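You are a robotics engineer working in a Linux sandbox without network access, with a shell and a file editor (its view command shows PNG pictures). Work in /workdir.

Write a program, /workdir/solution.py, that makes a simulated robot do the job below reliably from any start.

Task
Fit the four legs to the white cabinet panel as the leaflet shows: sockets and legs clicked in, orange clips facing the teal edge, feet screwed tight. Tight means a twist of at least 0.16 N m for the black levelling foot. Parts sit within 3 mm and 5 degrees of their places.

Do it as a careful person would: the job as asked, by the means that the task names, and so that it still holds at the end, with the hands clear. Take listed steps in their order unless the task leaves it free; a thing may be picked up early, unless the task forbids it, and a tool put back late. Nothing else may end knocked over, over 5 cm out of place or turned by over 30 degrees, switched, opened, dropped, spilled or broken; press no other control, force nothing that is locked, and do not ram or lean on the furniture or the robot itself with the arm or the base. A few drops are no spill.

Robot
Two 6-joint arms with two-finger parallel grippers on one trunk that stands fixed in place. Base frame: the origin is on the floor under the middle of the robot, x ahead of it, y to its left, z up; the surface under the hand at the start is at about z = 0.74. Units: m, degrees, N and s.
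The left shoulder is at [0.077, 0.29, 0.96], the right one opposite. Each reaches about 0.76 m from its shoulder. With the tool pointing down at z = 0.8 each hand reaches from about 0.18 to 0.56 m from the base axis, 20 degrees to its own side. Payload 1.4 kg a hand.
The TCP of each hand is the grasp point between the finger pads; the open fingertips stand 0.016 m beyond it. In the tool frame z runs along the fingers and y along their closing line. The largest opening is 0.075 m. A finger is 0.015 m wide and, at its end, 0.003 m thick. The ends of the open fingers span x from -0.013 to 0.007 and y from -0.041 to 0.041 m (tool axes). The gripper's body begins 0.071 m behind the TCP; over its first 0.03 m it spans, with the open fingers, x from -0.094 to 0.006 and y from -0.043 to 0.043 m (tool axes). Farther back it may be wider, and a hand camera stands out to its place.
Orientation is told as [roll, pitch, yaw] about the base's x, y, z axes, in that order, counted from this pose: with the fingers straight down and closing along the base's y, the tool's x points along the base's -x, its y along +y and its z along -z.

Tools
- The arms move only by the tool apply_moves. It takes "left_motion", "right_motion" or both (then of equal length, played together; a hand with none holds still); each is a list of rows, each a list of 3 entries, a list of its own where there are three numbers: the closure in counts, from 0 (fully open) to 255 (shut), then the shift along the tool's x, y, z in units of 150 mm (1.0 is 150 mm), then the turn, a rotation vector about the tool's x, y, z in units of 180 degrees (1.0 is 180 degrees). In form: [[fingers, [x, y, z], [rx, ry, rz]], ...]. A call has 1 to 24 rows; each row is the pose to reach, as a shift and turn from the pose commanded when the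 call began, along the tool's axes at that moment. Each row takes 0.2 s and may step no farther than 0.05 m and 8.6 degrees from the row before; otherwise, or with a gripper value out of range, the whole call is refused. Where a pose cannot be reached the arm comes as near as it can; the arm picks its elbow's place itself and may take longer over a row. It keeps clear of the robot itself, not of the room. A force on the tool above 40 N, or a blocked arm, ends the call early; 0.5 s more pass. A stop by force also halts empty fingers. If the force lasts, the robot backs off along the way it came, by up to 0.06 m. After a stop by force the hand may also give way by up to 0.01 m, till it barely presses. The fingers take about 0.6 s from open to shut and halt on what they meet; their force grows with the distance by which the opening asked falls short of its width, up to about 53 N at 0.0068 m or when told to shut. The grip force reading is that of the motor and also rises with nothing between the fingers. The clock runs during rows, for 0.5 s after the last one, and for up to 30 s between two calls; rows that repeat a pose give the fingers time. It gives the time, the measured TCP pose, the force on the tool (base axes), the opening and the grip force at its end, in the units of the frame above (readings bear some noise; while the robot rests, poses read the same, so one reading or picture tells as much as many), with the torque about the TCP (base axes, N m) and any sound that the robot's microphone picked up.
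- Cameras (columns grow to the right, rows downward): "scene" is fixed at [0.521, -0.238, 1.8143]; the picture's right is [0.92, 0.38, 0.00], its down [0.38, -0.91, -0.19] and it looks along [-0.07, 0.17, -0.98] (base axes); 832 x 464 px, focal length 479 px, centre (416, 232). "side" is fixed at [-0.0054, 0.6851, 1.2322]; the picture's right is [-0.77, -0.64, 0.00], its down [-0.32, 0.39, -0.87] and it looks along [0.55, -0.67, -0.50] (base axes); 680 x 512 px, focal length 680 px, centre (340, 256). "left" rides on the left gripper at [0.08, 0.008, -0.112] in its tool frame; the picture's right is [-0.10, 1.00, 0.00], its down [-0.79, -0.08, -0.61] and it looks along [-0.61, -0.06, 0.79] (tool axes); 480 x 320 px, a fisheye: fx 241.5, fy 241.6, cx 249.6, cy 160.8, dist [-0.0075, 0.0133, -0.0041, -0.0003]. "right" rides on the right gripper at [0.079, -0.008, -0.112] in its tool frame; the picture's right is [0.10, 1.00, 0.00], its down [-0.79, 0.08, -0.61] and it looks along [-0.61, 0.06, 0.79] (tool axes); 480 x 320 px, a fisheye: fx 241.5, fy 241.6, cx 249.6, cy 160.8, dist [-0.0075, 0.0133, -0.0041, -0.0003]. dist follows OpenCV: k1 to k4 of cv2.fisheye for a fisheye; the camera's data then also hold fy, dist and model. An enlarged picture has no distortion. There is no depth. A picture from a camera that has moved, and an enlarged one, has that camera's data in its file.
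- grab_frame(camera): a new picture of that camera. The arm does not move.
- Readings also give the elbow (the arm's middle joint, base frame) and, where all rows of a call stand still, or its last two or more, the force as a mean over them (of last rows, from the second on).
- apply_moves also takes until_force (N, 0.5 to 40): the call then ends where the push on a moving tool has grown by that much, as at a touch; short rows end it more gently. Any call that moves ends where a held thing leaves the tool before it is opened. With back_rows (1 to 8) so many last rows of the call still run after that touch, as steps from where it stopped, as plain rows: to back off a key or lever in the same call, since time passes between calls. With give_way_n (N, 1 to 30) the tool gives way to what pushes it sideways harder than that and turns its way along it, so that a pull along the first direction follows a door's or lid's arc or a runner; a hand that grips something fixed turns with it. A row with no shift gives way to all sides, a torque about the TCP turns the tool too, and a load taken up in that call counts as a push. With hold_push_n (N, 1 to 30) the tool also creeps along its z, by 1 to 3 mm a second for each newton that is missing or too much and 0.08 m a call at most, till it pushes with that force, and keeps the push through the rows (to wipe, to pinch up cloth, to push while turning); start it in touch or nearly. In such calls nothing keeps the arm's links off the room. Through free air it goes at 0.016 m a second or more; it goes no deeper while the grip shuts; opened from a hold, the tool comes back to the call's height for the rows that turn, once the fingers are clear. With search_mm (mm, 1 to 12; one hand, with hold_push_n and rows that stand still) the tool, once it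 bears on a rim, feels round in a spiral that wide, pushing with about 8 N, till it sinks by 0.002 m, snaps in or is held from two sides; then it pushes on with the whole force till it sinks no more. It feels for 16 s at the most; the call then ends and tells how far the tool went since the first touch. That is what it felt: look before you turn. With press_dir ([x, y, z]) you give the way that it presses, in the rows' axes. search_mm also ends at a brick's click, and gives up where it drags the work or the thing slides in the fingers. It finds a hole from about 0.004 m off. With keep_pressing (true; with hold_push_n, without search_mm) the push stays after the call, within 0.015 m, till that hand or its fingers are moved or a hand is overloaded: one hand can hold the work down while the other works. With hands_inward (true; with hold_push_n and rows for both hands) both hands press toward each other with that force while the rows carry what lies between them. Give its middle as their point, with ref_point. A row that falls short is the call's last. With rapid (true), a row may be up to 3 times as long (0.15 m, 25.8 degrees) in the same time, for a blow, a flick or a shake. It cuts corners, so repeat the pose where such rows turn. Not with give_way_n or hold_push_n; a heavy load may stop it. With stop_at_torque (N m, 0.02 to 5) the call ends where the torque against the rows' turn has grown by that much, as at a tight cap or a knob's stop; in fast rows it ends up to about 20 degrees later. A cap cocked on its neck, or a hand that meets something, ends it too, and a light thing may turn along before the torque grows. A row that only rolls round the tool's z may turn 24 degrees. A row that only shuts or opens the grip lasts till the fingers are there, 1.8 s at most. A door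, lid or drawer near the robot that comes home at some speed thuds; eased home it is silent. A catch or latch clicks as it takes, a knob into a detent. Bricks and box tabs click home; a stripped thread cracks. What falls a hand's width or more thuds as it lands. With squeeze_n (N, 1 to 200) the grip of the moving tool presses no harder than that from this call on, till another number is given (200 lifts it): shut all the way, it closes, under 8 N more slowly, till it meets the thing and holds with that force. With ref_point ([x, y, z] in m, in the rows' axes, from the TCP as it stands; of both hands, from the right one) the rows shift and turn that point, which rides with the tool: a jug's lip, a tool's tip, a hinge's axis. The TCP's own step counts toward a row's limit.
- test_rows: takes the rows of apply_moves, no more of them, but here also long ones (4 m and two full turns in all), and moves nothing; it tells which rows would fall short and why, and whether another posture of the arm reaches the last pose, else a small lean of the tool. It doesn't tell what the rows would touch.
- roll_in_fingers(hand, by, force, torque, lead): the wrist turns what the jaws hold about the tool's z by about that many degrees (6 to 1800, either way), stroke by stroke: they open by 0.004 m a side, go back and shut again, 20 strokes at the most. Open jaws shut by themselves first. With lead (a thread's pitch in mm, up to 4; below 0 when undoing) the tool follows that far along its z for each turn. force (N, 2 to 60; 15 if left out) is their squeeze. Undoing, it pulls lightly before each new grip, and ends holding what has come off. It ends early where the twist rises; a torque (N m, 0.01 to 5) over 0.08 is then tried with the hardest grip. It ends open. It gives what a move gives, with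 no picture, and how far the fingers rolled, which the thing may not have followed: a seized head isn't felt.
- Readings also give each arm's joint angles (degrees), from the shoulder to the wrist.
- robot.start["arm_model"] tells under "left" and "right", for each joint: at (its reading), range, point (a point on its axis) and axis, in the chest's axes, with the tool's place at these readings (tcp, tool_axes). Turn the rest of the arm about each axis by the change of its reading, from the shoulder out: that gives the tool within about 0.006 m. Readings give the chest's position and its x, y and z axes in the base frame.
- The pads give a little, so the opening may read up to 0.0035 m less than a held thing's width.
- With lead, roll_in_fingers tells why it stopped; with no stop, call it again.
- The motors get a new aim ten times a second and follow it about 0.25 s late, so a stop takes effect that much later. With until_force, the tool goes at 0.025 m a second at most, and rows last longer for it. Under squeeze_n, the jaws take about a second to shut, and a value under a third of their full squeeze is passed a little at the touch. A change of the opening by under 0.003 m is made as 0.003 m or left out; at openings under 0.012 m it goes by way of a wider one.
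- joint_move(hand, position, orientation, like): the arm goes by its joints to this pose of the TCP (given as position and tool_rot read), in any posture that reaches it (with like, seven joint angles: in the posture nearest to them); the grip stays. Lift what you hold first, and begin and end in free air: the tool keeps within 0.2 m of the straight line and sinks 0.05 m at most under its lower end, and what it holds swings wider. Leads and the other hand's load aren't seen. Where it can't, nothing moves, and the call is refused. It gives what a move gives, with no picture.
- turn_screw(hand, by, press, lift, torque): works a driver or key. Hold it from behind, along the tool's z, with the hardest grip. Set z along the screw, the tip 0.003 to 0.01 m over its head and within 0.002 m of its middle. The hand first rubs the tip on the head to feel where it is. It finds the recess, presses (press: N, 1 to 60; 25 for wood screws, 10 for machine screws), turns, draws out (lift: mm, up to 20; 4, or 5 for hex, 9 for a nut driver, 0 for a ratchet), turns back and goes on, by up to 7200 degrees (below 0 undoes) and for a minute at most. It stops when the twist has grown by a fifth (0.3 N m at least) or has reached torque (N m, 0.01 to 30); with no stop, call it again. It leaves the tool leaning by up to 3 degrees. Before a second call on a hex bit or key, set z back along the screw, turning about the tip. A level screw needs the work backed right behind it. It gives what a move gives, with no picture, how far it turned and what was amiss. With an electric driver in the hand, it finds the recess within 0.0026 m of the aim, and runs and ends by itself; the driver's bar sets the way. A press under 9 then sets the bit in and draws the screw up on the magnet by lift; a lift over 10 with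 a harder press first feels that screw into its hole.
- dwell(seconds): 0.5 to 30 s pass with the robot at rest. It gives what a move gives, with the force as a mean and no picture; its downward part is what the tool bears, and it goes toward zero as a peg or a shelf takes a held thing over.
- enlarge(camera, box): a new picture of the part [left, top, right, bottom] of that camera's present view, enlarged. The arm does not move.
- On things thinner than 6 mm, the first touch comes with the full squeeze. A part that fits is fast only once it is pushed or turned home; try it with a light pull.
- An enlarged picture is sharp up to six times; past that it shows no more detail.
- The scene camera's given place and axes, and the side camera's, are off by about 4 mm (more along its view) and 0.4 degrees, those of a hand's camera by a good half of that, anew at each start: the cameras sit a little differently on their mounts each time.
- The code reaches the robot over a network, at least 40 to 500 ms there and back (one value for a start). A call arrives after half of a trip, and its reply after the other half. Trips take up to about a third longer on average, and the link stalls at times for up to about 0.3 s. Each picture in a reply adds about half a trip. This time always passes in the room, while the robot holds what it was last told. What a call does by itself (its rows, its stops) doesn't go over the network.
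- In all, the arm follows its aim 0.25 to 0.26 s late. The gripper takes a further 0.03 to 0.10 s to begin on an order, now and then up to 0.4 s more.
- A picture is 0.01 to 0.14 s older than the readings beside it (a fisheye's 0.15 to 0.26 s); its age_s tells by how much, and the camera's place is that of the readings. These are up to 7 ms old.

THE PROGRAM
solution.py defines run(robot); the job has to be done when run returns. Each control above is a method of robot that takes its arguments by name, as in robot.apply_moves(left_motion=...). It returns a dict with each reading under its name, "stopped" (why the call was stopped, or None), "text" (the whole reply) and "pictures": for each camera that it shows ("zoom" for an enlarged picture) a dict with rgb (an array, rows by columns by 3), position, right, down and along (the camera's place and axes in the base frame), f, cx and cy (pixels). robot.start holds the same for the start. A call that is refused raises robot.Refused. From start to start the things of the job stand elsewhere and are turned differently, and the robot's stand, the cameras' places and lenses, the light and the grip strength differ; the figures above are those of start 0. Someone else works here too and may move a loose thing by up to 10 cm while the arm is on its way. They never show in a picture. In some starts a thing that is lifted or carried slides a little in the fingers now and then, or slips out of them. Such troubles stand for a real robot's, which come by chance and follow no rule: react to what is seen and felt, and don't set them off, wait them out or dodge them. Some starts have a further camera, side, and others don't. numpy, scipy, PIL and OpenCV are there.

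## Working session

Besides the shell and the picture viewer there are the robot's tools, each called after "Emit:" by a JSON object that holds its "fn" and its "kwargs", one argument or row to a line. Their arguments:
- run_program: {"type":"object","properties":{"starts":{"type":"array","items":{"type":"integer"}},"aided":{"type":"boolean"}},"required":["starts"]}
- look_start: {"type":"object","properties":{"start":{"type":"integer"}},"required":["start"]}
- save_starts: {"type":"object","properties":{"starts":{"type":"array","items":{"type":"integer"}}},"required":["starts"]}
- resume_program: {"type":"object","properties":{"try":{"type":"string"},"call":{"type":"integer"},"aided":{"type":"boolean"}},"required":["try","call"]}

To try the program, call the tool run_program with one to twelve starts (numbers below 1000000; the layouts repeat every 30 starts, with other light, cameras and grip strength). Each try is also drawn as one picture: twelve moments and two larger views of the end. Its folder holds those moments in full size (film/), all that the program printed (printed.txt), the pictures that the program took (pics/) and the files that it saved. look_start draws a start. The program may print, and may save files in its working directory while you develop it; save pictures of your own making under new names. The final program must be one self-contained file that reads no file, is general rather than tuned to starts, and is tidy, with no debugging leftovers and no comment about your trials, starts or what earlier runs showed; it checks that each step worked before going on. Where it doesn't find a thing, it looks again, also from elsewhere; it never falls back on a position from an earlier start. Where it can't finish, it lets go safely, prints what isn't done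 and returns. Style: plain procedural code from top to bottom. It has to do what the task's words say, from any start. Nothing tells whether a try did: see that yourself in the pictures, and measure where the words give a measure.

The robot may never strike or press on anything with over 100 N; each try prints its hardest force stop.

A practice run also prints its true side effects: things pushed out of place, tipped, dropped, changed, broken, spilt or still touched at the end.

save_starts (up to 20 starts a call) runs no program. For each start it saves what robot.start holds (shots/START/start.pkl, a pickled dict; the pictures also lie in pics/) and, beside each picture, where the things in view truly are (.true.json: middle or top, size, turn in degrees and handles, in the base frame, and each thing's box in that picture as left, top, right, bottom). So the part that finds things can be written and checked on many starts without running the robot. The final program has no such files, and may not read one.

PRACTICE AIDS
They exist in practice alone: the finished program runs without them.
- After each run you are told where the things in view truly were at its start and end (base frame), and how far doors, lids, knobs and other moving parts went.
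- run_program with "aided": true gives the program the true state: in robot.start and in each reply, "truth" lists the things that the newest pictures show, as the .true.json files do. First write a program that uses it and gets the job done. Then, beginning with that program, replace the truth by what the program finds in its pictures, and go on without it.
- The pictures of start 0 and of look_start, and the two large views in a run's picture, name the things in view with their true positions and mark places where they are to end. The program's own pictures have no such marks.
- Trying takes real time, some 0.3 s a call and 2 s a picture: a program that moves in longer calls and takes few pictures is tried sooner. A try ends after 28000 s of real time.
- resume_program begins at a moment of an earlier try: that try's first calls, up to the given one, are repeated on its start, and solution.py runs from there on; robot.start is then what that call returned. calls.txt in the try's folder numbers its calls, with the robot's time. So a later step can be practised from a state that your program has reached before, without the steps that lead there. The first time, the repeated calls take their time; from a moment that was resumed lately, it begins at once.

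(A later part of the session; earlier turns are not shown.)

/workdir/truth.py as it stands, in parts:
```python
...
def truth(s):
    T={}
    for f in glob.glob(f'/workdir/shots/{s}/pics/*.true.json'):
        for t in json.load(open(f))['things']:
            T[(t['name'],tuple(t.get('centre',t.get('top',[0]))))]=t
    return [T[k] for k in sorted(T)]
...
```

```bash
cd /workdir && ls && ls runs && cat dev_base.py && cat exp.py
```

```text
dev_base.py
errmodel.py
exp.py
kin_test.py
lagan.py
lib0.py
pics
pnp0.py
runs
sheet.py
shots
solution.py
start0
truth.py
v
003_start0
004_start0
004_start11
005_start0
006_start0
007_start0
008_start0
import pickle, time
import numpy as np
from scipy.spatial.transform import Rotation as Rot
DOWN=np.diag([-1.,1,-1]); SIDE={'left':-1,'right':1}
LOG=[]; ST={}
def rv(v): return Rot.from_rotvec(v).as_matrix()
def vr(R): return Rot.from_matrix(R).as_rotvec()
def pose(h):
    r=ST['last']; return np.array(r[h+'_position']), Rot.from_euler('xyz',r[h+'_tool_rot'],degrees=True).as_matrix()@DOWN
def ori(az,tilt,roll=0):
    return Rot.from_euler('ZY',[az,-tilt],degrees=True).as_matrix()@DOWN@rv([0,0,np.radians(roll)])
def call(name,**k):
    r=getattr(ST['robot'],name)(**k); ST['n']=ST.get('n',0)+1
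    if 'left_position' in r: ST['last']=r
    LOG.append((ST['n'],name,k,{a:b for a,b in r.items() if a!='pictures'},dict(ST.get('cmd',{}))))
    return r
def begin(robot):
    ST['robot']=robot; ST['last']=robot.start; ST['grip']={'left':0,'right':0}
    ST['cmd']={h:pose(h) for h in SIDE}
def jm(h,p,R):
    e=Rot.from_matrix(R@DOWN).as_euler('xyz',degrees=True)
    ST['cmd'][h]=(np.array(p,float),R)
    return call('joint_move',hand=h,position=[float(x) for x in p],orientation=e.tolist())
def go(h,p=None,R=None,step=0.03,turn=7,hold=0,grip=None,**k):
    p0,R0=ST['cmd'][h]
    p=p0 if p is None else np.array(p,float); R=R0 if R is None else R
    if grip is not None: ST['grip'][h]=grip
    d=R0.T@(p-p0); w=vr(R0.T@R)
    n=int(min(24-hold,max(1,np.ceil(np.linalg.norm(d)/step),np.ceil(np.degrees(np.linalg.norm(w))/turn))))
    rows=[[ST['grip'][h],(d*t/0.15).tolist(),(w*t/np.pi).tolist()] for t in list(np.arange(1,n+1)/n)+[1]*hold]
    ST['cmd'][h]=(p,R)
    r=call('apply_moves',**{h+'_motion':rows},**k)
    ST['asked']=(p,R)
    if r['stopped']: ST['cmd'][h]=pose(h)
    return r
def brief(h,r=None,tag=''):
    r=r or ST['last']; p,R=pose(h); c=ST['cmd'][h]
    extra=[f'{k}: {v}' for k,v in r.items() if not k.startswith(('left_','right_','chest','time','text','truth','pictures','stopped','stops')) and 'joints allow' not in k]
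    print(ST['n'],tag,'t',r['time'],'p',r[h+'_position'],'lag',((p-c[0])*1000).round(1),np.degrees(vr(R@c[1].T)).round(1),'F',r[h+'_wrist_force'],'T',r[h+'_torque'],'gap',r[h+'_finger_gap'],r[h+'_gripper_force'],r['stopped'] or '',extra or '')
def dump(): pickle.dump(LOG,open('log.pkl','wb'))
def things(name,r=None): return [t for t in (r or ST['last']).get('truth',[]) if t['name'].endswith(name)]

def chain(q,s):
    a=s*q[0]; u=np.array([np.cos(a),np.sin(a),0]); Z=np.array([0,0,1.]); t=np.cross(Z,u)
    d=lambda t: np.sin(t)*u+np.cos(t)*Z
    phi=q[1]+q[2]+q[3]; Ra=Rot.from_euler('ZY',[a,phi-np.pi]).as_matrix()@DOWN
    R=Ra@Rot.from_euler('XZ',[s*(q[4]-np.pi/2),s*q[5]]).as_matrix()
    j1=np.array([0.06,-s*0.3,0.96]); j2=j1+0.02*u; j3=j2+0.264*d(q[1]); j4=j3+0.2523*d(q[1]+q[2]-np.radians(13.76)); W=j4+0.074*d(phi)
    return W+R@[0.044,0,0.1663],R,np.array([j1,j2,j3,j4,W,W]),np.array([s*Z,t,t,t,s*Ra[:,0],s*R[:,2]])
def grav(q,s):
    p,R,P,A=chain(q,s)
    com=[(P[1]+P[2])/2,(P[2]+P[3])/2,(P[3]+P[4])/2,P[4]+R@[0,0,0.02],P[4]+R@[0.012,0,0.08]]; m=[1.47,0.98,0.47,0.4,0.7]
    return np.array([sum(m[k-1]*np.cross(com[k-1]-P[j],[0,0,-9.81])@A[j] for k in range(max(j,1),6)) for j in range(6)])
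def ik(p,R,s):
    W=p-R@[0.044,0,0.1663]; d=W-[0.06,-s*0.3,0.96]; a=np.arctan2(d[1],d[0]); u=np.array([np.cos(a),np.sin(a),0])
    phi=np.arctan2(R[:,2]@u,R[2,2])%(2*np.pi)
    M=(Rot.from_euler('ZY',[a,phi-np.pi]).as_matrix()@DOWN).T@R
    b=np.arctan2(-M[1,2],M[2,2]); c=np.arctan2(-M[0,1],M[0,0])
    r=d@u-0.02-0.074*np.sin(phi); z=d[2]-0.074*np.cos(phi); D=np.hypot(r,z)
    e=np.arccos(np.clip((D*D-0.264**2-0.2523**2)/(2*0.264*0.2523),-1,1))
    q2=np.arctan2(r,z)-np.arctan2(0.2523*np.sin(e),0.264+0.2523*np.cos(e)); q3=e+np.radians(13.76)
    return np.array([s*a,q2,q3,phi-q2-q3,np.pi/2+s*b,s*c])
CAL={'left':([-0.42,0.64,-0.94,-4.09,-0.52,4.95],[0,0.03,0.09,0.17,-0.19,0],[-21.6,2.77,0.53,0.14,-1.06,0]),
     'right':([0.53,0.65,-0.25,2.3,1.45,1.34],[0,0.01,0.14,0.32,0.29,0],[10.57,-1.01,-0.74,-0.27,-1.06,0])}
def true_of(h,p,R):
    s=SIDE[h]; o,g,b=map(np.array,CAL[h]); q=ik(p,R,s); p,R,_,_=chain(q+np.radians(o+g*grav(q,s)),s)
    Rb=rv(np.radians(b[3:])); c=np.array([0.06,-s*0.3,0.92]); return c+Rb@(p-c)+b[:3]*1e-3,Rb@R
def read_of(h,p,R):
    s=SIDE[h]; o,g,b=map(np.array,CAL[h]); Rb=rv(np.radians(b[3:])); c=np.array([0.06,-s*0.3,0.92])
    q=ik(c+Rb.T@(p-b[:3]*1e-3-c),Rb.T@R,s); q=q-np.radians(o); q=q-np.radians(g*grav(q,s)); return chain(q,s)[:2]
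def tpose(h): return true_of(h,*pose(h))
def tgo(h,p,R,fine=0,**k):
    pr,Rr=read_of(h,np.array(p,float),R); r=go(h,pr,Rr,**k)
    for i in range(fine):
        pm,Rm=pose(h); c=ST['cmd'][h]
        if np.linalg.norm(pm-pr)<0.0006: break
        r=go(h,c[0]+(pr-pm)*0.8,rv(0.8*vr(Rr@Rm.T))@c[1],hold=1)
    return r
OUT=[]
def note(h,tag='',watch=None):
    r=ST['last']; p,R=tpose(h); c=ST['cmd'][h]; pm,Rm=pose(h); s=SIDE[h]
    extra=[f'{k}: {v}' for k,v in r.items() if not k.startswith(('left_','right_','chest','time','text','truth','pictures','stopped','stops')) and 'joints allow' not in k]
    w=''
    if watch:
        T=things(watch)
        if T: t=min(T,key=lambda t:np.linalg.norm(np.array(t['centre'])-p)); w=f"{t['centre']} y{t['yaw']} t{t['tilt']}"
    line=f"{ST['n']} {tag} p{(p*1000).round(1)} lag{((pm-c[0])*1000).round(0)} {np.linalg.norm(pm-ST.get('asked',c)[0])*1000:.0f}mm {np.degrees(np.linalg.norm(vr(Rm@ST.get('asked',c)[1].T))):.1f}deg q{np.degrees(ik(pm,Rm,s)-ik(*c,s)).round(1)} F{r.get(h+'_mean force',r[h+'_wrist_force'])} g{r[h+'_finger_gap']} {w} {r['stopped'] or ''} {extra or ''}"
    open('notes.txt','a').write(line+'\n')
def snap(cam,box=None,name=None):
    r=call('enlarge',camera=cam,box=box) if box is not None else call('grab_frame',camera=cam)
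    pic=list(r['pictures'].values())[0]; from PIL import Image
    if name: Image.fromarray(pic['rgb']).save(f'z_{ST["n"]:03d}_{name}.png')
    if 'truth' in r: ST['last']=dict(ST['last'],truth=r['truth'])
    return pic
def around(cam,P,m):
    c=ST['robot'].start['pictures'][cam]; d=np.array(P)-c['position']; z=d@c['along']; u=c['cx']+c['f']*(d@c['right'])/z; v=c['cy']+c['f']*(d@c['down'])/z; k=c['f']*m/z
    return [int(u-k),int(v-k),int(u+k),int(v+k)]
np.set_printoptions(linewidth=200,suppress=True)
KP=np.array([80,80,80,10,10,10.])
def loaded(h,p,R,F,T=(0,0,0)):
    s=SIDE[h]; q=ik(*read_of(h,np.array(p,float),R),s); pp,RR,P,A=chain(q,s)
    tau=np.array([A[j]@(np.cross(pp-P[j],F)+T) for j in range(6)])
    return chain(q+tau*(1/KP+np.radians([0.03,0.03,0.1,0.28,0.25,0.2])),s)[:2]
def press(h,p,R,forces,watch):
    for f in forces:
        r=go(h,*loaded(h,p,R,np.array([0,0,-f])),hold=2,turn=3,step=0.015); note(h,f'push{f} rot{np.degrees(vr(tpose(h)[1]@R.T)).round(1)}',watch)
        if r['stopped'] or 'click' in r['text']: break
    return r
def relax(h):
    go(h,*pose(h),hold=2,turn=5); go(h,*pose(h),hold=1)
def shut(h): go(h,grip=255,hold=3)
def run(robot):
    begin(robot); h='right'
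    jm('left',[0.25,0.45,1.0],DOWN); shut(h)
    for tilt,x in ((10,0.50),(25,0.53),(45,0.55)):
        R=ori(25,tilt); t=np.array([x,-0.06,0.775])
        jm(h,*read_of(h,t+[0,0,0.08],R))
        tgo(h,t+[0,0,0.003],R,step=0.015)
        press(h,t,R,[10,14,17,20,23,26,29,32,35] if tilt>20 else [10,20,30,34,38],None)
        relax(h); note(h,'relax')
    for tilt,x in ((25,0.53),(45,0.55)):
        R=ori(25,tilt); t=np.array([x,-0.06,0.775])
        tgo(h,t+[0,0,0.03],R); tgo(h,t+[0,0,0.003],R,step=0.015)
        for i in range(2):
            d=(R.T@[0,0,-1]).tolist()
            r=call('apply_moves',right_motion=[[255,[0,0,0],[0,0,0]]]*20,hold_push_n=30,press_dir=d,keep_pressing=True); note(h,f'hold rot{np.degrees(vr(tpose(h)[1]@R.T)).round(1)}','panel')
        jm(h,*read_of(h,t+[0,0,0.08],R))
    dump()
```

```bash
cd /workdir && cat lib0.py && cat pnp0.py && cat errmodel.py && cat truth.py && cat sheet.py
```

```text
import json, numpy as np, cv2
from PIL import Image
from scipy.spatial.transform import Rotation as Rot
def load(path):
    d=json.load(open(path[:-4]+'.json'))
    for k in ('position','right','down','along'): d[k]=np.array(d[k])
    d['rgb']=np.array(Image.open(path).convert('RGB'))
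    return d
def camR(p): return np.array([p['right'],p['down'],p['along']]).T
def back(p,uv,z):
    uv=np.asarray(uv,float).reshape(-1,2)
    d=np.c_[(uv[:,0]-p['cx'])/p['f'],(uv[:,1]-p['cy'])/p['f'],np.ones(len(uv))]@camR(p).T
    return p['position']+d*((z-p['position'][2])/d[:,2])[:,None]
def proj(p,X):
    c=(np.asarray(X,float).reshape(-1,3)-p['position'])@camR(p)
    return c[:,:2]/c[:,2:]*p['f']+[p['cx'],p['cy']]
def rectify(p,x0,x1,y0,y1,z,res):
    xs=np.arange(x1,x0,-res); ys=np.arange(y1,y0,-res)
    X,Y=np.meshgrid(xs,ys,indexing='ij')
    uv=proj(p,np.c_[X.ravel(),Y.ravel(),np.full(X.size,z)]).reshape(*X.shape,2).astype(np.float32)-0.5
    return cv2.remap(p['rgb'],uv[...,0],uv[...,1],cv2.INTER_LINEAR)
import glob,pickle,sys
from lib0 import *
from scipy.optimize import least_squares
def panel_model(c,yaw):
    # white centre c; local x = toward the back
    P=[];T=[];K=[]
    def seg(a,b,n,k):
        a=np.array(a);b=np.array(b)
        for t in np.linspace(0.02,0.98,n): P.append(a+(b-a)*t);T.append((b-a)/np.linalg.norm(b-a));K.append(k)
    q=[(-.12,-.15,0),(.12,-.15,0),(.12,.15,0),(-.12,.15,0)]
    for i in range(4): seg(q[i],q[(i+1)%4],60,i)
    for hx in (-.075,.075):
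        for hy in (-.105,.105):
            for a in np.arange(24)*np.pi/12: P.append((hx+.0077*np.cos(a),hy+.0077*np.sin(a),0));T.append((np.sin(a),-np.cos(a),0));K.append(9)
    R=Rot.from_euler('z',yaw+90,degrees=True).as_matrix()
    return np.array(P)@R.T+c,np.array(T)@R.T,np.array(K)
def moved(p,x):
    q=dict(p); R=Rot.from_rotvec(x[3:]).as_matrix()@camR(p)
    q['position']=p['position']+x[:3]; q['right'],q['down'],q['along']=R.T; return q
def samp(F,uv):
    s=uv.shape[:-1]; u=uv.reshape(len(uv),-1,2).astype(np.float32)-0.5
    return cv2.remap(F,u[...,0],u[...,1],cv2.INTER_LINEAR,borderMode=cv2.BORDER_REPLICATE).reshape(s)
def fit(p,P,T,K,x0=None,dbg=None):
    rgb=p['rgb'].astype(np.float32); F=cv2.GaussianBlur(np.log(rgb[...,2]*0.7+rgb[...,0]*0.3+10),(0,0),0.6); dark=(rgb.max(2)<70)
    dark=cv2.dilate(cv2.morphologyEx(dark.astype(np.uint8),cv2.MORPH_OPEN,np.ones((7,7))),np.ones((7,7))).astype(np.float32)
    top=np.percentile(F[:240],85)
    x=np.zeros(6) if x0 is None else x0.copy()
    for reach in (25,25,15,10,6,4,3,3):
        q=moved(p,x); z=(P-q['position'])@q['along']; uv=proj(q,P); t=proj(q,P+T*1e-4)-uv; t/=np.linalg.norm(t,axis=1)[:,None]
        n=np.c_[t[:,1],-t[:,0]]
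        ok=(z>0.02)&(uv>3).all(1)&(uv<477).all(1)
        if reach>10: ok&=K<9
        s=np.arange(-reach,reach+.01,0.5); pr=samp(F,uv[:,None]+s[None,:,None]*n[:,None])
        g=pr[:,4:]-pr[:,:-4]; g=g*(pr[:,4:]>top-0.35); i=np.clip(g.argmax(1),1,g.shape[1]-2); a=np.arange(len(P))
        d=s[i+2]+0.25*(g[a,i-1]-g[a,i+1])/np.minimum(g[a,i-1]-2*g[a,i]+g[a,i+1],-1e-4); d=np.clip(d,-reach,reach)
        m=uv+d[:,None]*n
        ok&=(g[a,i]>0.10)&(samp(dark,m)<0.1)
        f=lambda x: np.r_[((proj(moved(p,x),P[ok])-m[ok])*n[ok]).sum(1),x[:3]/0.02*reach/6,x[3:]/0.06*reach/6]
        r=least_squares(f,x,loss='cauchy',f_scale=reach/8,x_scale=[.01]*3+[.03]*3); x=r.x
    res=r.fun[:-6]; cov=np.linalg.inv(r.jac.T@r.jac)*0.3**2*5
    if dbg is not None:
        im=p['rgb'].copy()
        for u in proj(p,P[z>0.02]): cv2.circle(im,(int(u[0]),int(u[1])),1,(0,0,255),-1)
        for u in proj(moved(p,x),P[ok]): cv2.circle(im,(int(u[0]),int(u[1])),1,(255,0,0),-1)
        dbg.append(im)
    return x,cov,(np.abs(res)<0.7).sum(),len(res),np.median(np.abs(res))
if __name__=='__main__':
  for run in sys.argv[1:]:
    L=pickle.load(open(run+'/log.pkl','rb')); files=sorted(glob.glob(run+'/pics/*zoom.png'))
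    P,T,K=panel_model(np.array([0.455,-0.03,0.758]),-90); out=[];dbg=[];k=0
    for e in L:
        if e[1]!='enlarge': last=e; continue
        p=load(files[k]); k+=1; h=e[2]['camera']
        x,cov,ni,n,med=fit(p,P,T,K,dbg=dbg)
        out.append((h,last[3],last[4][h],p['position'],camR(p),x,cov,ni,n))
        if k<60 and k%2: print(k,h,(x[:3]*1000).round(1),np.degrees(x[3:]).round(2),(np.sqrt(np.diag(cov))*([1000]*3+[57.3]*3)).round(1),ni,n,round(med,2))
    pickle.dump(out,open(run+'/pnp.pkl','wb'))
    from sheet import sheet
    sheet(dbg[:4]+dbg[44:48],'v/a.png',4,0.8)
import pickle,sys,numpy as np
from scipy.spatial.transform import Rotation as Rot
from scipy.optimize import least_squares
np.set_printoptions(linewidth=200,suppress=True,precision=2)
DOWN=np.diag([-1.,1,-1]); SIDE={'left':-1,'right':1}
def chain(q,s):
    a=s*q[0]; u=np.array([np.cos(a),np.sin(a),0]); Z=np.array([0,0,1.]); t=np.cross(Z,u)
    d=lambda t: np.sin(t)*u+np.cos(t)*Z
    phi=q[1]+q[2]+q[3]; Ra=Rot.from_euler('ZY',[a,phi-np.pi]).as_matrix()@DOWN
    R=Ra@Rot.from_euler('XZ',[s*(q[4]-np.pi/2),s*q[5]]).as_matrix()
    j1=np.array([0.06,-s*0.3,0.96]); j2=j1+0.02*u; j3=j2+0.264*d(q[1]); j4=j3+0.2523*d(q[1]+q[2]-np.radians(13.76)); W=j4+0.074*d(phi)
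    return W+R@[0.044,0,0.1663],R,np.array([j1,j2,j3,j4,W,W]),np.array([s*Z,t,t,t,s*Ra[:,0],s*R[:,2]])
def grav(q,s):
    p,R,P,A=chain(q,s)
    com=[(P[1]+P[2])/2,(P[2]+P[3])/2,(P[3]+P[4])/2,P[4]+R@[0,0,0.02],P[4]+R@[0.012,0,0.08]]; m=[1.47,0.98,0.47,0.4,0.7]
    return np.array([sum(m[k-1]*np.cross(com[k-1]-P[j],[0,0,-9.81])@A[j] for k in range(max(j,1),6)) for j in range(6)])
if __name__=='__main__':
 for run in sys.argv[1:]:
  D=pickle.load(open(run+'/pnp.pkl','rb'))
  for h in SIDE:
    s=SIDE[h]; d=[e for e in D if e[0]==h]
    Q=np.radians([np.delete(e[1][h+'_joint angles'],2) for e in d]); G=np.array([grav(q,s) for q in Q])
    dq=np.sign(np.r_[np.zeros((1,6)),np.diff(Q,axis=0)])
    sel=[i for i in range(1,23) if d[i][7]>0.85*d[i][8]]
    camp=np.array([0.0796,-s*0.0078,-0.1119]); camR=Rot.from_euler('ZYX',[90-s*5.6,0,-37.74],degrees=True).as_matrix()
    def res(x,mask,raw=False):
        x=x*mask; out=[]
        for i in sel:
            e=d[i]; p0,R0,_,_=chain(Q[i],s)
            q=Q[i]+np.radians(x[:6]+x[6:12]*G[i]+x[12:18]*dq[i]+x[30:36]*np.tanh(G[i]/0.05))
            p,R,_,_=chain(q,s)
            Rb=Rot.from_rotvec(np.radians(x[27:30])).as_matrix(); b=np.array([0.06,-s*0.3,0.92])
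            p=b+Rb@(p-b)+x[24:27]*1e-3; R=Rb@R
            dp=p+R@(camp+x[18:21]*1e-3)-(p0+R0@camp); dw=Rot.from_matrix(R@Rot.from_rotvec(np.radians(x[21:24])).as_matrix()@R0.T).as_rotvec()
            r=np.r_[dp,dw]-e[5]
            if raw: out.append(r*np.r_[[1000]*3,[57.3]*3]); continue
            C=e[6]+np.diag([0.0003**2]*3+[0.001**2]*3)
            out.append(np.linalg.solve(np.linalg.cholesky(C),r))
        if raw: return np.array(out)
        return np.r_[np.concatenate(out),x[:6]/4,x[6:12]/1,x[12:18]/1,x[18:21]/2.5,x[21:24]/0.3,x[24:27]/10,x[27:30]/0.5,x[30:36]/1]
    for name,idx in (('off+cam',list(range(6))+list(range(18,24))),('+sag',list(range(12))+list(range(18,24))),('+back',list(range(24))),('+base',list(range(30))),('+gsign',list(range(36)))):
        mask=np.zeros(36); mask[idx]=1
        x=np.zeros(36)
        for it in range(3):
            r0=res(x,mask); J=np.array([(res(x+np.eye(36)[k]*1e-3,mask)-r0)/1e-3 for k in idx]).T; dx=np.zeros(len(idx)); w=np.ones(len(r0))
            for k in range(8):
                dx=-np.linalg.lstsq(J*w[:,None],r0*w,rcond=None)[0]; w[:-36]=((1+((r0+J@dx)/2)**2)**-0.5)[:-36]
            x[idx]+=dx
        cost=np.sum(np.log1p((res(x,mask)/2)**2))*4
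        print(run[-8:],h,name,'cost',round(cost),'med',np.median(np.abs(res(x,mask,True)),0))
        if name in('+back','+gsign'): print('    off',x[:6],'sag',x[6:12],'back',x[12:18],'\n    cam',x[18:24],'base',x[24:30],'gs',x[30:])
import json,glob,pickle
import numpy as np
def truth(s):
    T={}
    for f in glob.glob(f'/workdir/shots/{s}/pics/*.true.json'):
        for t in json.load(open(f))['things']:
            T[(t['name'],tuple(t.get('centre',t.get('top',[0]))))]=t
    return [T[k] for k in sorted(T)]
def start(s): return pickle.load(open(f'/workdir/shots/{s}/start.pkl','rb'))
import sys
from PIL import Image, ImageDraw
def sheet(files, out, cols, scale=1.0, labels=None):
    ims=[Image.open(f).convert('RGB') if isinstance(f,str) else Image.fromarray(f) for f in files]
    w=int(max(i.width for i in ims)*scale); h=int(max(i.height for i in ims)*scale)
    rows=(len(ims)+cols-1)//cols
    S=Image.new('RGB',(w*cols,h*rows))
    for k,i in enumerate(ims):
        i=i.resize((int(i.width*scale),int(i.height*scale)),Image.LANCZOS)
        d=ImageDraw.Draw(i); t=labels[k] if labels else (files[k][-40:] if isinstance(files[k],str) else str(k))
        d.rectangle((0,0,6*len(t)+4,12),fill=(0,0,0)); d.text((2,0),t,fill=(255,255,0))
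        S.paste(i,((k%cols)*w,(k//cols)*h))
    S.save(out)
if __name__=='__main__':
    sheet(sys.argv[4:],sys.argv[1],int(sys.argv[2]),float(sys.argv[3]))
```

View /workdir/start0/pics/000_scene.png

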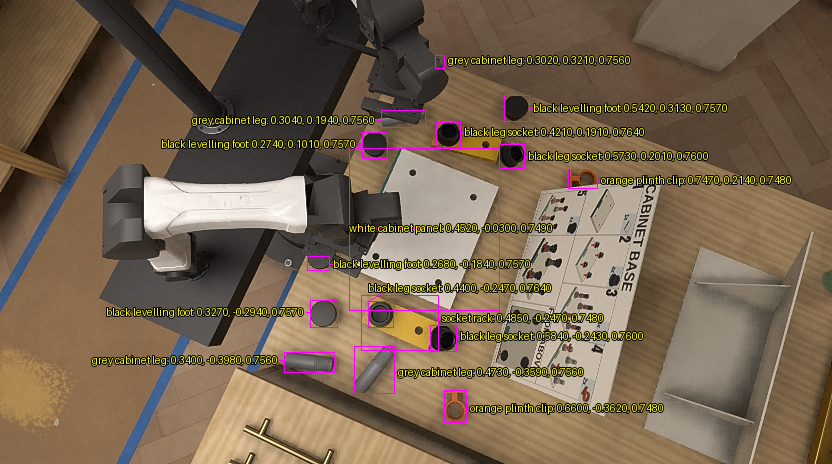

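View /workdir/start0/pics/000_side.png

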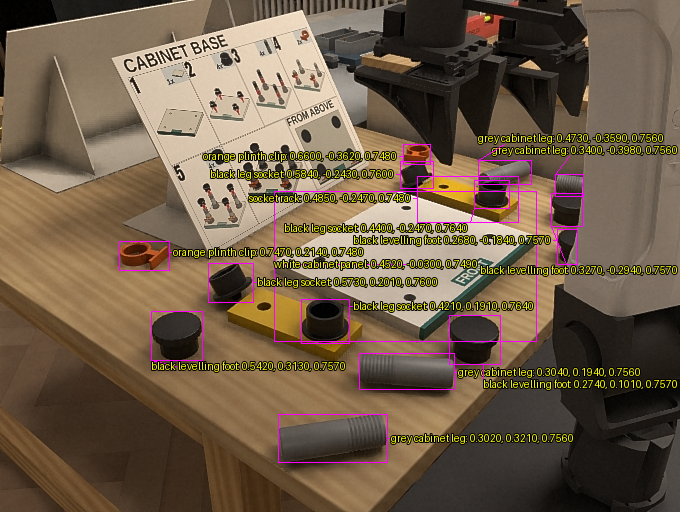

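```bash
cd /workdir && python3 -c "
from truth import *
for t in truth(0): print({k:v for k,v in t.items() if k!='box'})
"; ls runs/006_start0 runs/007_start0; cat runs/006_start0/notes.txt | cut -c1-260
```

```text
{'name': 'black leg socket', 'centre': [0.421, 0.191, 0.764], 'size': [0.056, 0.056, 0.04], 'yaw': -82.0, 'tilt': 0, 'foot_top_z': [0.744, 0.784]}
{'name': 'black leg socket', 'centre': [0.44, -0.247, 0.764], 'size': [0.056, 0.056, 0.04], 'yaw': -90.0, 'tilt': 0, 'foot_top_z': [0.744, 0.784]}
{'name': 'black leg socket', 'centre': [0.573, 0.201, 0.76], 'size': [0.056, 0.056, 0.04], 'yaw': -158.0, 'tilt': 29, 'foot_top_z': [0.727, 0.793]}
{'name': 'black leg socket', 'centre': [0.584, -0.243, 0.76], 'size': [0.056, 0.056, 0.04], 'yaw': -147.0, 'tilt': 29, 'foot_top_z': [0.724, 0.796]}
{'name': 'black levelling foot', 'centre': [0.268, -0.184, 0.757], 'size': [0.056, 0.056, 0.034], 'yaw': 81.0, 'tilt': 0, 'foot_top_z': [0.74, 0.774]}
{'name': 'black levelling foot', 'centre': [0.274, 0.101, 0.757], 'size': [0.056, 0.056, 0.034], 'yaw': 166.0, 'tilt': 0, 'foot_top_z': [0.74, 0.774]}
{'name': 'black levelling foot', 'centre': [0.327, -0.294, 0.757], 'size': [0.056, 0.056, 0.034], 'yaw': -22.0, 'tilt': 0, 'foot_top_z': [0.74, 0.774]}
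{'name': 'black levelling foot', 'centre': [0.542, 0.313, 0.757], 'size': [0.056, 0.056, 0.034], 'yaw': -110.0, 'tilt': 0, 'foot_top_z': [0.74, 0.774]}
{'name': 'grey cabinet leg', 'centre': [0.302, 0.321, 0.756], 'size': [0.032, 0.032, 0.1], 'yaw': 141.0, 'tilt': 90, 'foot_top_z': [0.74, 0.772]}
{'name': 'grey cabinet leg', 'centre': [0.304, 0.194, 0.756], 'size': [0.032, 0.032, 0.1], 'yaw': -56.0, 'tilt': 90, 'foot_top_z': [0.74, 0.772]}
{'name': 'grey cabinet leg', 'centre': [0.34, -0.398, 0.756], 'size': [0.032, 0.032, 0.1], 'yaw': -73.0, 'tilt': 90, 'foot_top_z': [0.74, 0.772]}
{'name': 'grey cabinet leg', 'centre': [0.473, -0.359, 0.756], 'size': [0.032, 0.032, 0.1], 'yaw': -105.0, 'tilt': 90, 'foot_top_z': [0.74, 0.772]}
{'name': 'orange plinth clip', 'centre': [0.66, -0.362, 0.748], 'size': [0.044, 0.062, 0.016], 'yaw': -156.0, 'tilt': 0, 'foot_top_z': [0.74, 0.756]}
{'name': 'orange plinth clip', 'centre': [0.747, 0.214, 0.748], 'size': [0.044, 0.062, 0.016], 'yaw': -70.0, 'tilt': 0, 'foot_top_z': [0.74, 0.756]}
{'name': 'socket rack', 'centre': [0.485, -0.247, 0.748], 'size': [0.064, 0.156, 0.016], 'yaw': -90.0, 'tilt': 0, 'foot_top_z': [0.74, 0.756]}
{'name': 'white cabinet panel', 'centre': [0.452, -0.03, 0.749], 'size': [0.3, 0.246, 0.018], 'yaw': -90.0, 'tilt': 0, 'foot_top_z': [0.74, 0.758]}
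runs/006_start0:
calls.txt
film
film.png
log.pkl
notes.txt
pics
printed.txt
solution.py
z_006_above.png
z_011_shut.png
z_016_held.png
z_022_side.png
z_046_side.png
z_050_after.png

runs/007_start0:
calls.txt
film
film.png
log.pkl
notes.txt
pics
printed.txt
solution.py
z_013_held.png
z_026_side.png
z_031_after.png
z_043_held.png
z_062_side.png
z_067_after.png
z_072_leg.png
z_078_leg.png
z_086_leg.png
z_087_side.png
6 above p[419.3 191.4 822.4] lag[-0.3  0.8  0.3] q[-0.1  0.1 -0.2  0.4  0.   0.1] F[-0.1, -0.1, 0.6] T[-0.02, 0.05, 0.02] g0.075 [0.421, 0.191, 0.764] y-82.0 t0  
9 at p[420.8 191.5 774.9] lag[ 0.4 -1.   2.1] q[ 0.2 -0.3 -0.   0.1  0.1 -0. ] F[0.5, 0.1, 0.1] T[0.0, -0.03, -0.01] g0.075 [0.421, 0.191, 0.764] y-82.0 t0  
10 shut p[420.8 191.9 774.4] lag[ 0.3 -0.6  1.6] q[ 0.1 -0.4  0.2 -0.2  0.  -0.1] F[2.02, -1.15, 0.9] T[0.04, 0.0, 0.05] g0.054 [0.421, 0.191, 0.764] y-82.0 t0  
11 shut p[420.8 191.9 774.4] lag[ 0.3 -0.6  1.6] q[ 0.1 -0.4  0.2 -0.2  0.  -0.1] F[2.02, -1.15, 0.9] T[0.04, 0.0, 0.05] g0.054 [0.421, 0.191, 0.764] y-82.0 t0  
12 lift p[422.  190.1 839.9] lag[ 1.1 -0.9 -4.9] q[ 0.1  1.2 -0.9  0.2 -0.  -0. ] F[-0.3, 0.6, -1.5] T[0.0, -0.05, 0.0] g0.054 [0.424, 0.19, 0.829] y-82.0 t0  
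16 over p[379.2  76.  826.1] lag[0.3 0.1 2.1] q[-0.   0.  -0.6  0.7  0.1  0.1] F[-0.3, 0.4, 0.2] T[0.06, 0.04, -0.02] g0.054 [0.38, 0.076, 0.816] y-82.0 t0  
22 near p[380.2  74.6 792. ] lag[ 0.   0.5 -0.3] q[-0.1 -0.1  0.2 -0.1 -0.1  0.1] F[-7.4, 5.2, 1.0] T[-0.04, -0.01, -0.02] g0.054 [0.381, 0.075, 0.782] y-82.0 t0  
23 push1 p[380.6  74.3 791.3] lag[0.4 0.2 1. ] q[-0.1 -0.1 -0.1  0.2 -0.1  0.2] F[-2.21, 1.56, 0.62] T[-0.03, 0.01, 0.01] g0.054 [0.381, 0.075, 0.781] y-82.0 t0  
24 push2 p[381.1  74.  789.9] lag[ 0.9 -0.1  1.5] q[-0.1 -0.3  0.1 -0.1 -0.   0.1] F[2.98, -1.77, 0.13] T[0.01, 0.04, 0.01] g0.054 [0.382, 0.074, 0.779] y-82.0 t0  
25 push3 p[381.   74.2 788.8] lag[0.8 0.1 2.4] q[-0.1 -0.4  0.1 -0.  -0.   0.1] F[0.16, -0.38, 0.96] T[0.03, 0.06, 0.02] g0.054 [0.382, 0.074, 0.778] y-82.0 t0  
26 push4 p[379.9  74.5 786.9] lag[-0.3  0.4  2.6] q[-0.1 -0.5  0.2  0.1 -0.1  0.1] F[-2.69, 1.79, 1.42] T[0.03, 0.02, 0.02] g0.054 [0.381, 0.075, 0.777] y-82.0 t2  
27 push5 p[379.9  75.  786.3] lag[-0.3  0.9  4. ] q[-0.1 -0.6  0.1  0.5 -0.1  0.1] F[-0.81, 0.77, 2.22] T[-0.03, -0.04, 0.03] g0.054 [0.381, 0.075, 0.776] y-82.0 t2  
28 push6 p[380.   74.8 786.1] lag[-0.2  0.7  5.8] q[-0.1 -0.7 -0.1  0.8 -0.1  0.1] F[-2.82, 1.52, 2.39] T[-0.05, -0.08, 0.01] g0.054 [0.381, 0.075, 0.776] y-82.0 t2  
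29 push7 p[379.7  74.5 785.9] lag[-0.5  0.4  7.6] q[-0.1 -0.9 -0.1  1.  -0.1  0.1] F[-0.21, 0.63, 3.0] T[-0.03, 0.0, 0.04] g0.054 [0.381, 0.075, 0.776] y-82.0 t2  
30 push8 p[380.   74.4 785.7] lag[-0.2  0.3  9.4] q[-0.1 -1.1 -0.4  1.4 -0.1  0.1] F[-1.02, 1.23, 3.78] T[-0.01, 0.0, 0.02] g0.054 [0.381, 0.075, 0.775] y-82.0 t2  
31 push9 p[380.1  74.5 785.2] lag[-0.1  0.4 10.9] q[-0.1 -1.2 -0.4  1.6 -0.1  0.1] F[-0.66, 0.39, 4.42] T[-0.08, -0.02, 0.02] g0.054 [0.381, 0.075, 0.775] y-82.0 t2  
32 push10 p[380.3  74.7 785. ] lag[ 0.   0.6 12.7] q[-0.1 -1.4 -0.5  1.9 -0.1  0.1] F[-1.45, 1.11, 5.33] T[0.0, 0.0, 0.01] g0.054 [0.381, 0.075, 0.775] y-82.0 t2  
33 push11 p[380.3  74.6 784.4] lag[ 0.   0.5 14.2] q[-0.1 -1.5 -0.8  2.3 -0.1  0.1] F[-2.52, 1.57, 6.19] T[-0.06, -0.05, 0.01] g0.054 [0.381, 0.075, 0.774] y-82.0 t2  
34 push12 p[380.2  74.5 783.9] lag[-0.1  0.4 15.7] q[-0.1 -1.6 -0.8  2.5 -0.1  0.1] F[-1.76, 1.56, 6.91] T[-0.04, -0.08, 0.01] g0.054 [0.381, 0.075, 0.774] y-82.0 t2  
35 push13 p[380.2  74.7 782.9] lag[-0.1  0.6 16.6] q[-0.1 -1.9 -0.6  2.5 -0.1  0.1] F[1.52, -1.11, 5.74] T[0.02, 0.07, 0.05] g0.054 [0.381, 0.075, 0.773] y-82.0 t2  
36 push14 p[379.7  74.3 782.3] lag[-0.6  0.2 18.1] q[-0.  -2.1 -0.6  2.7 -0.1  0.1] F[-1.65, 1.43, 7.77] T[-0.02, -0.06, 0.02] g0.054 [0.381, 0.075, 0.772] y-82.0 t2  
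37 push15 p[380.1  74.8 782.1] lag[-0.2  0.7 19.8] q[-0.1 -2.3 -0.7  2.9 -0.1  0.1] F[-3.56, 2.0, 8.8] T[-0.07, -0.14, 0.01] g0.054 [0.381, 0.075, 0.772] y-82.0 t2  
38 push16 p[380.3  74.8 781.5] lag[ 0.   0.7 21.3] q[-0.1 -2.4 -0.8  3.2 -0.1  0.1] F[-1.34, 0.63, 8.86] T[-0.02, -0.08, 0.02] g0.054 [0.381, 0.075, 0.772] y-82.0 t2  
39 push17 p[380.   74.3 781.3] lag[-0.3  0.2 23.1] q[-0.  -2.6 -0.9  3.4 -0.1  0.1] F[-1.09, 1.43, 10.02] T[-0.06, -0.11, 0.05] g0.054 [0.381, 0.075, 0.772] y-82.0 t2  
40 push18 p[380.2  74.6 781.3] lag[-0.1  0.5 25.1] q[-0.1 -2.8 -0.9  3.7 -0.1  0.1] F[-2.5, 1.48, 10.49] T[-0.05, -0.05, 0.05] g0.054 [0.381, 0.075, 0.772] y-82.0 t2  
41 push19 p[380.2  74.5 781. ] lag[-0.1  0.4 26.8] q[-0.1 -2.9 -1.2  4.2 -0.1  0.1] F[-3.25, 1.99, 11.3] T[-0.05, -0.12, 0.06] g0.054 [0.381, 0.075, 0.771] y-82.0 t2  
42 push20 p[380.   74.6 781.2] lag[-0.3  0.5 29. ] q[-0.1 -3.2 -1.2  4.4 -0.1  0.1] F[-3.05, 2.19, 11.72] T[-0.05, -0.15, 0.02] g0.054 [0.381, 0.075, 0.771] y-82.0 t2  
43 push21 p[380.2  74.7 780.9] lag[-0.1  0.6 30.7] q[-0.1 -3.3 -1.4  4.9 -0.1  0.1] F[-4.31, 2.61, 12.73] T[0.01, -0.1, 0.04] g0.054 [0.381, 0.075, 0.771] y-82.0 t2  
44 push22 p[380.5  75.  780.4] lag[ 0.2  0.8 32.3] q[-0.2 -3.4 -1.7  5.3 -0.1  0. ] F[-3.81, 2.54, 13.49] T[-0.09, -0.2, 0.03] g0.054 [0.381, 0.075, 0.771] y-82.0 t2  
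45 push23 p[380.5  75.1 780.4] lag[ 0.2  0.9 34.3] q[-0.2 -3.6 -1.7  5.6 -0.1  0. ] F[-3.42, 1.85, 14.27] T[-0.06, -0.14, 0.02] g0.054 [0.381, 0.075, 0.771] y-82.0 t2  
46 end p[380.5  75.1 780.4] lag[ 0.2  0.9 34.3] q[-0.2 -3.6 -1.7  5.6 -0.1  0. ] F[-3.42, 1.85, 14.27] T[-0.06, -0.14, 0.02] g0.054 [0.381, 0.075, 0.771] y-82.0 t2  
47 relax p[380.4  75.1 780.9] lag[-0.1  0.   0.4] q[-0.  -0.1  0.   0.  -0.1 -0.1] F[0.79, -0.63, -0.32] T[0.05, 0.04, 0.03] g0.054 [0.381, 0.075, 0.771] y-82.0 t2  
50 up p[381.5  75.3 873.5] lag[ 1.5  0.2 -3.3] q[-0.1  1.  -0.9  0.4 -0.1 -0.2] F[-1.0, -0.2, -1.9] T[-0.03, -0.07, 0.01] g0.075 [0.381, 0.075, 0.771] y-82.0 t2  
```

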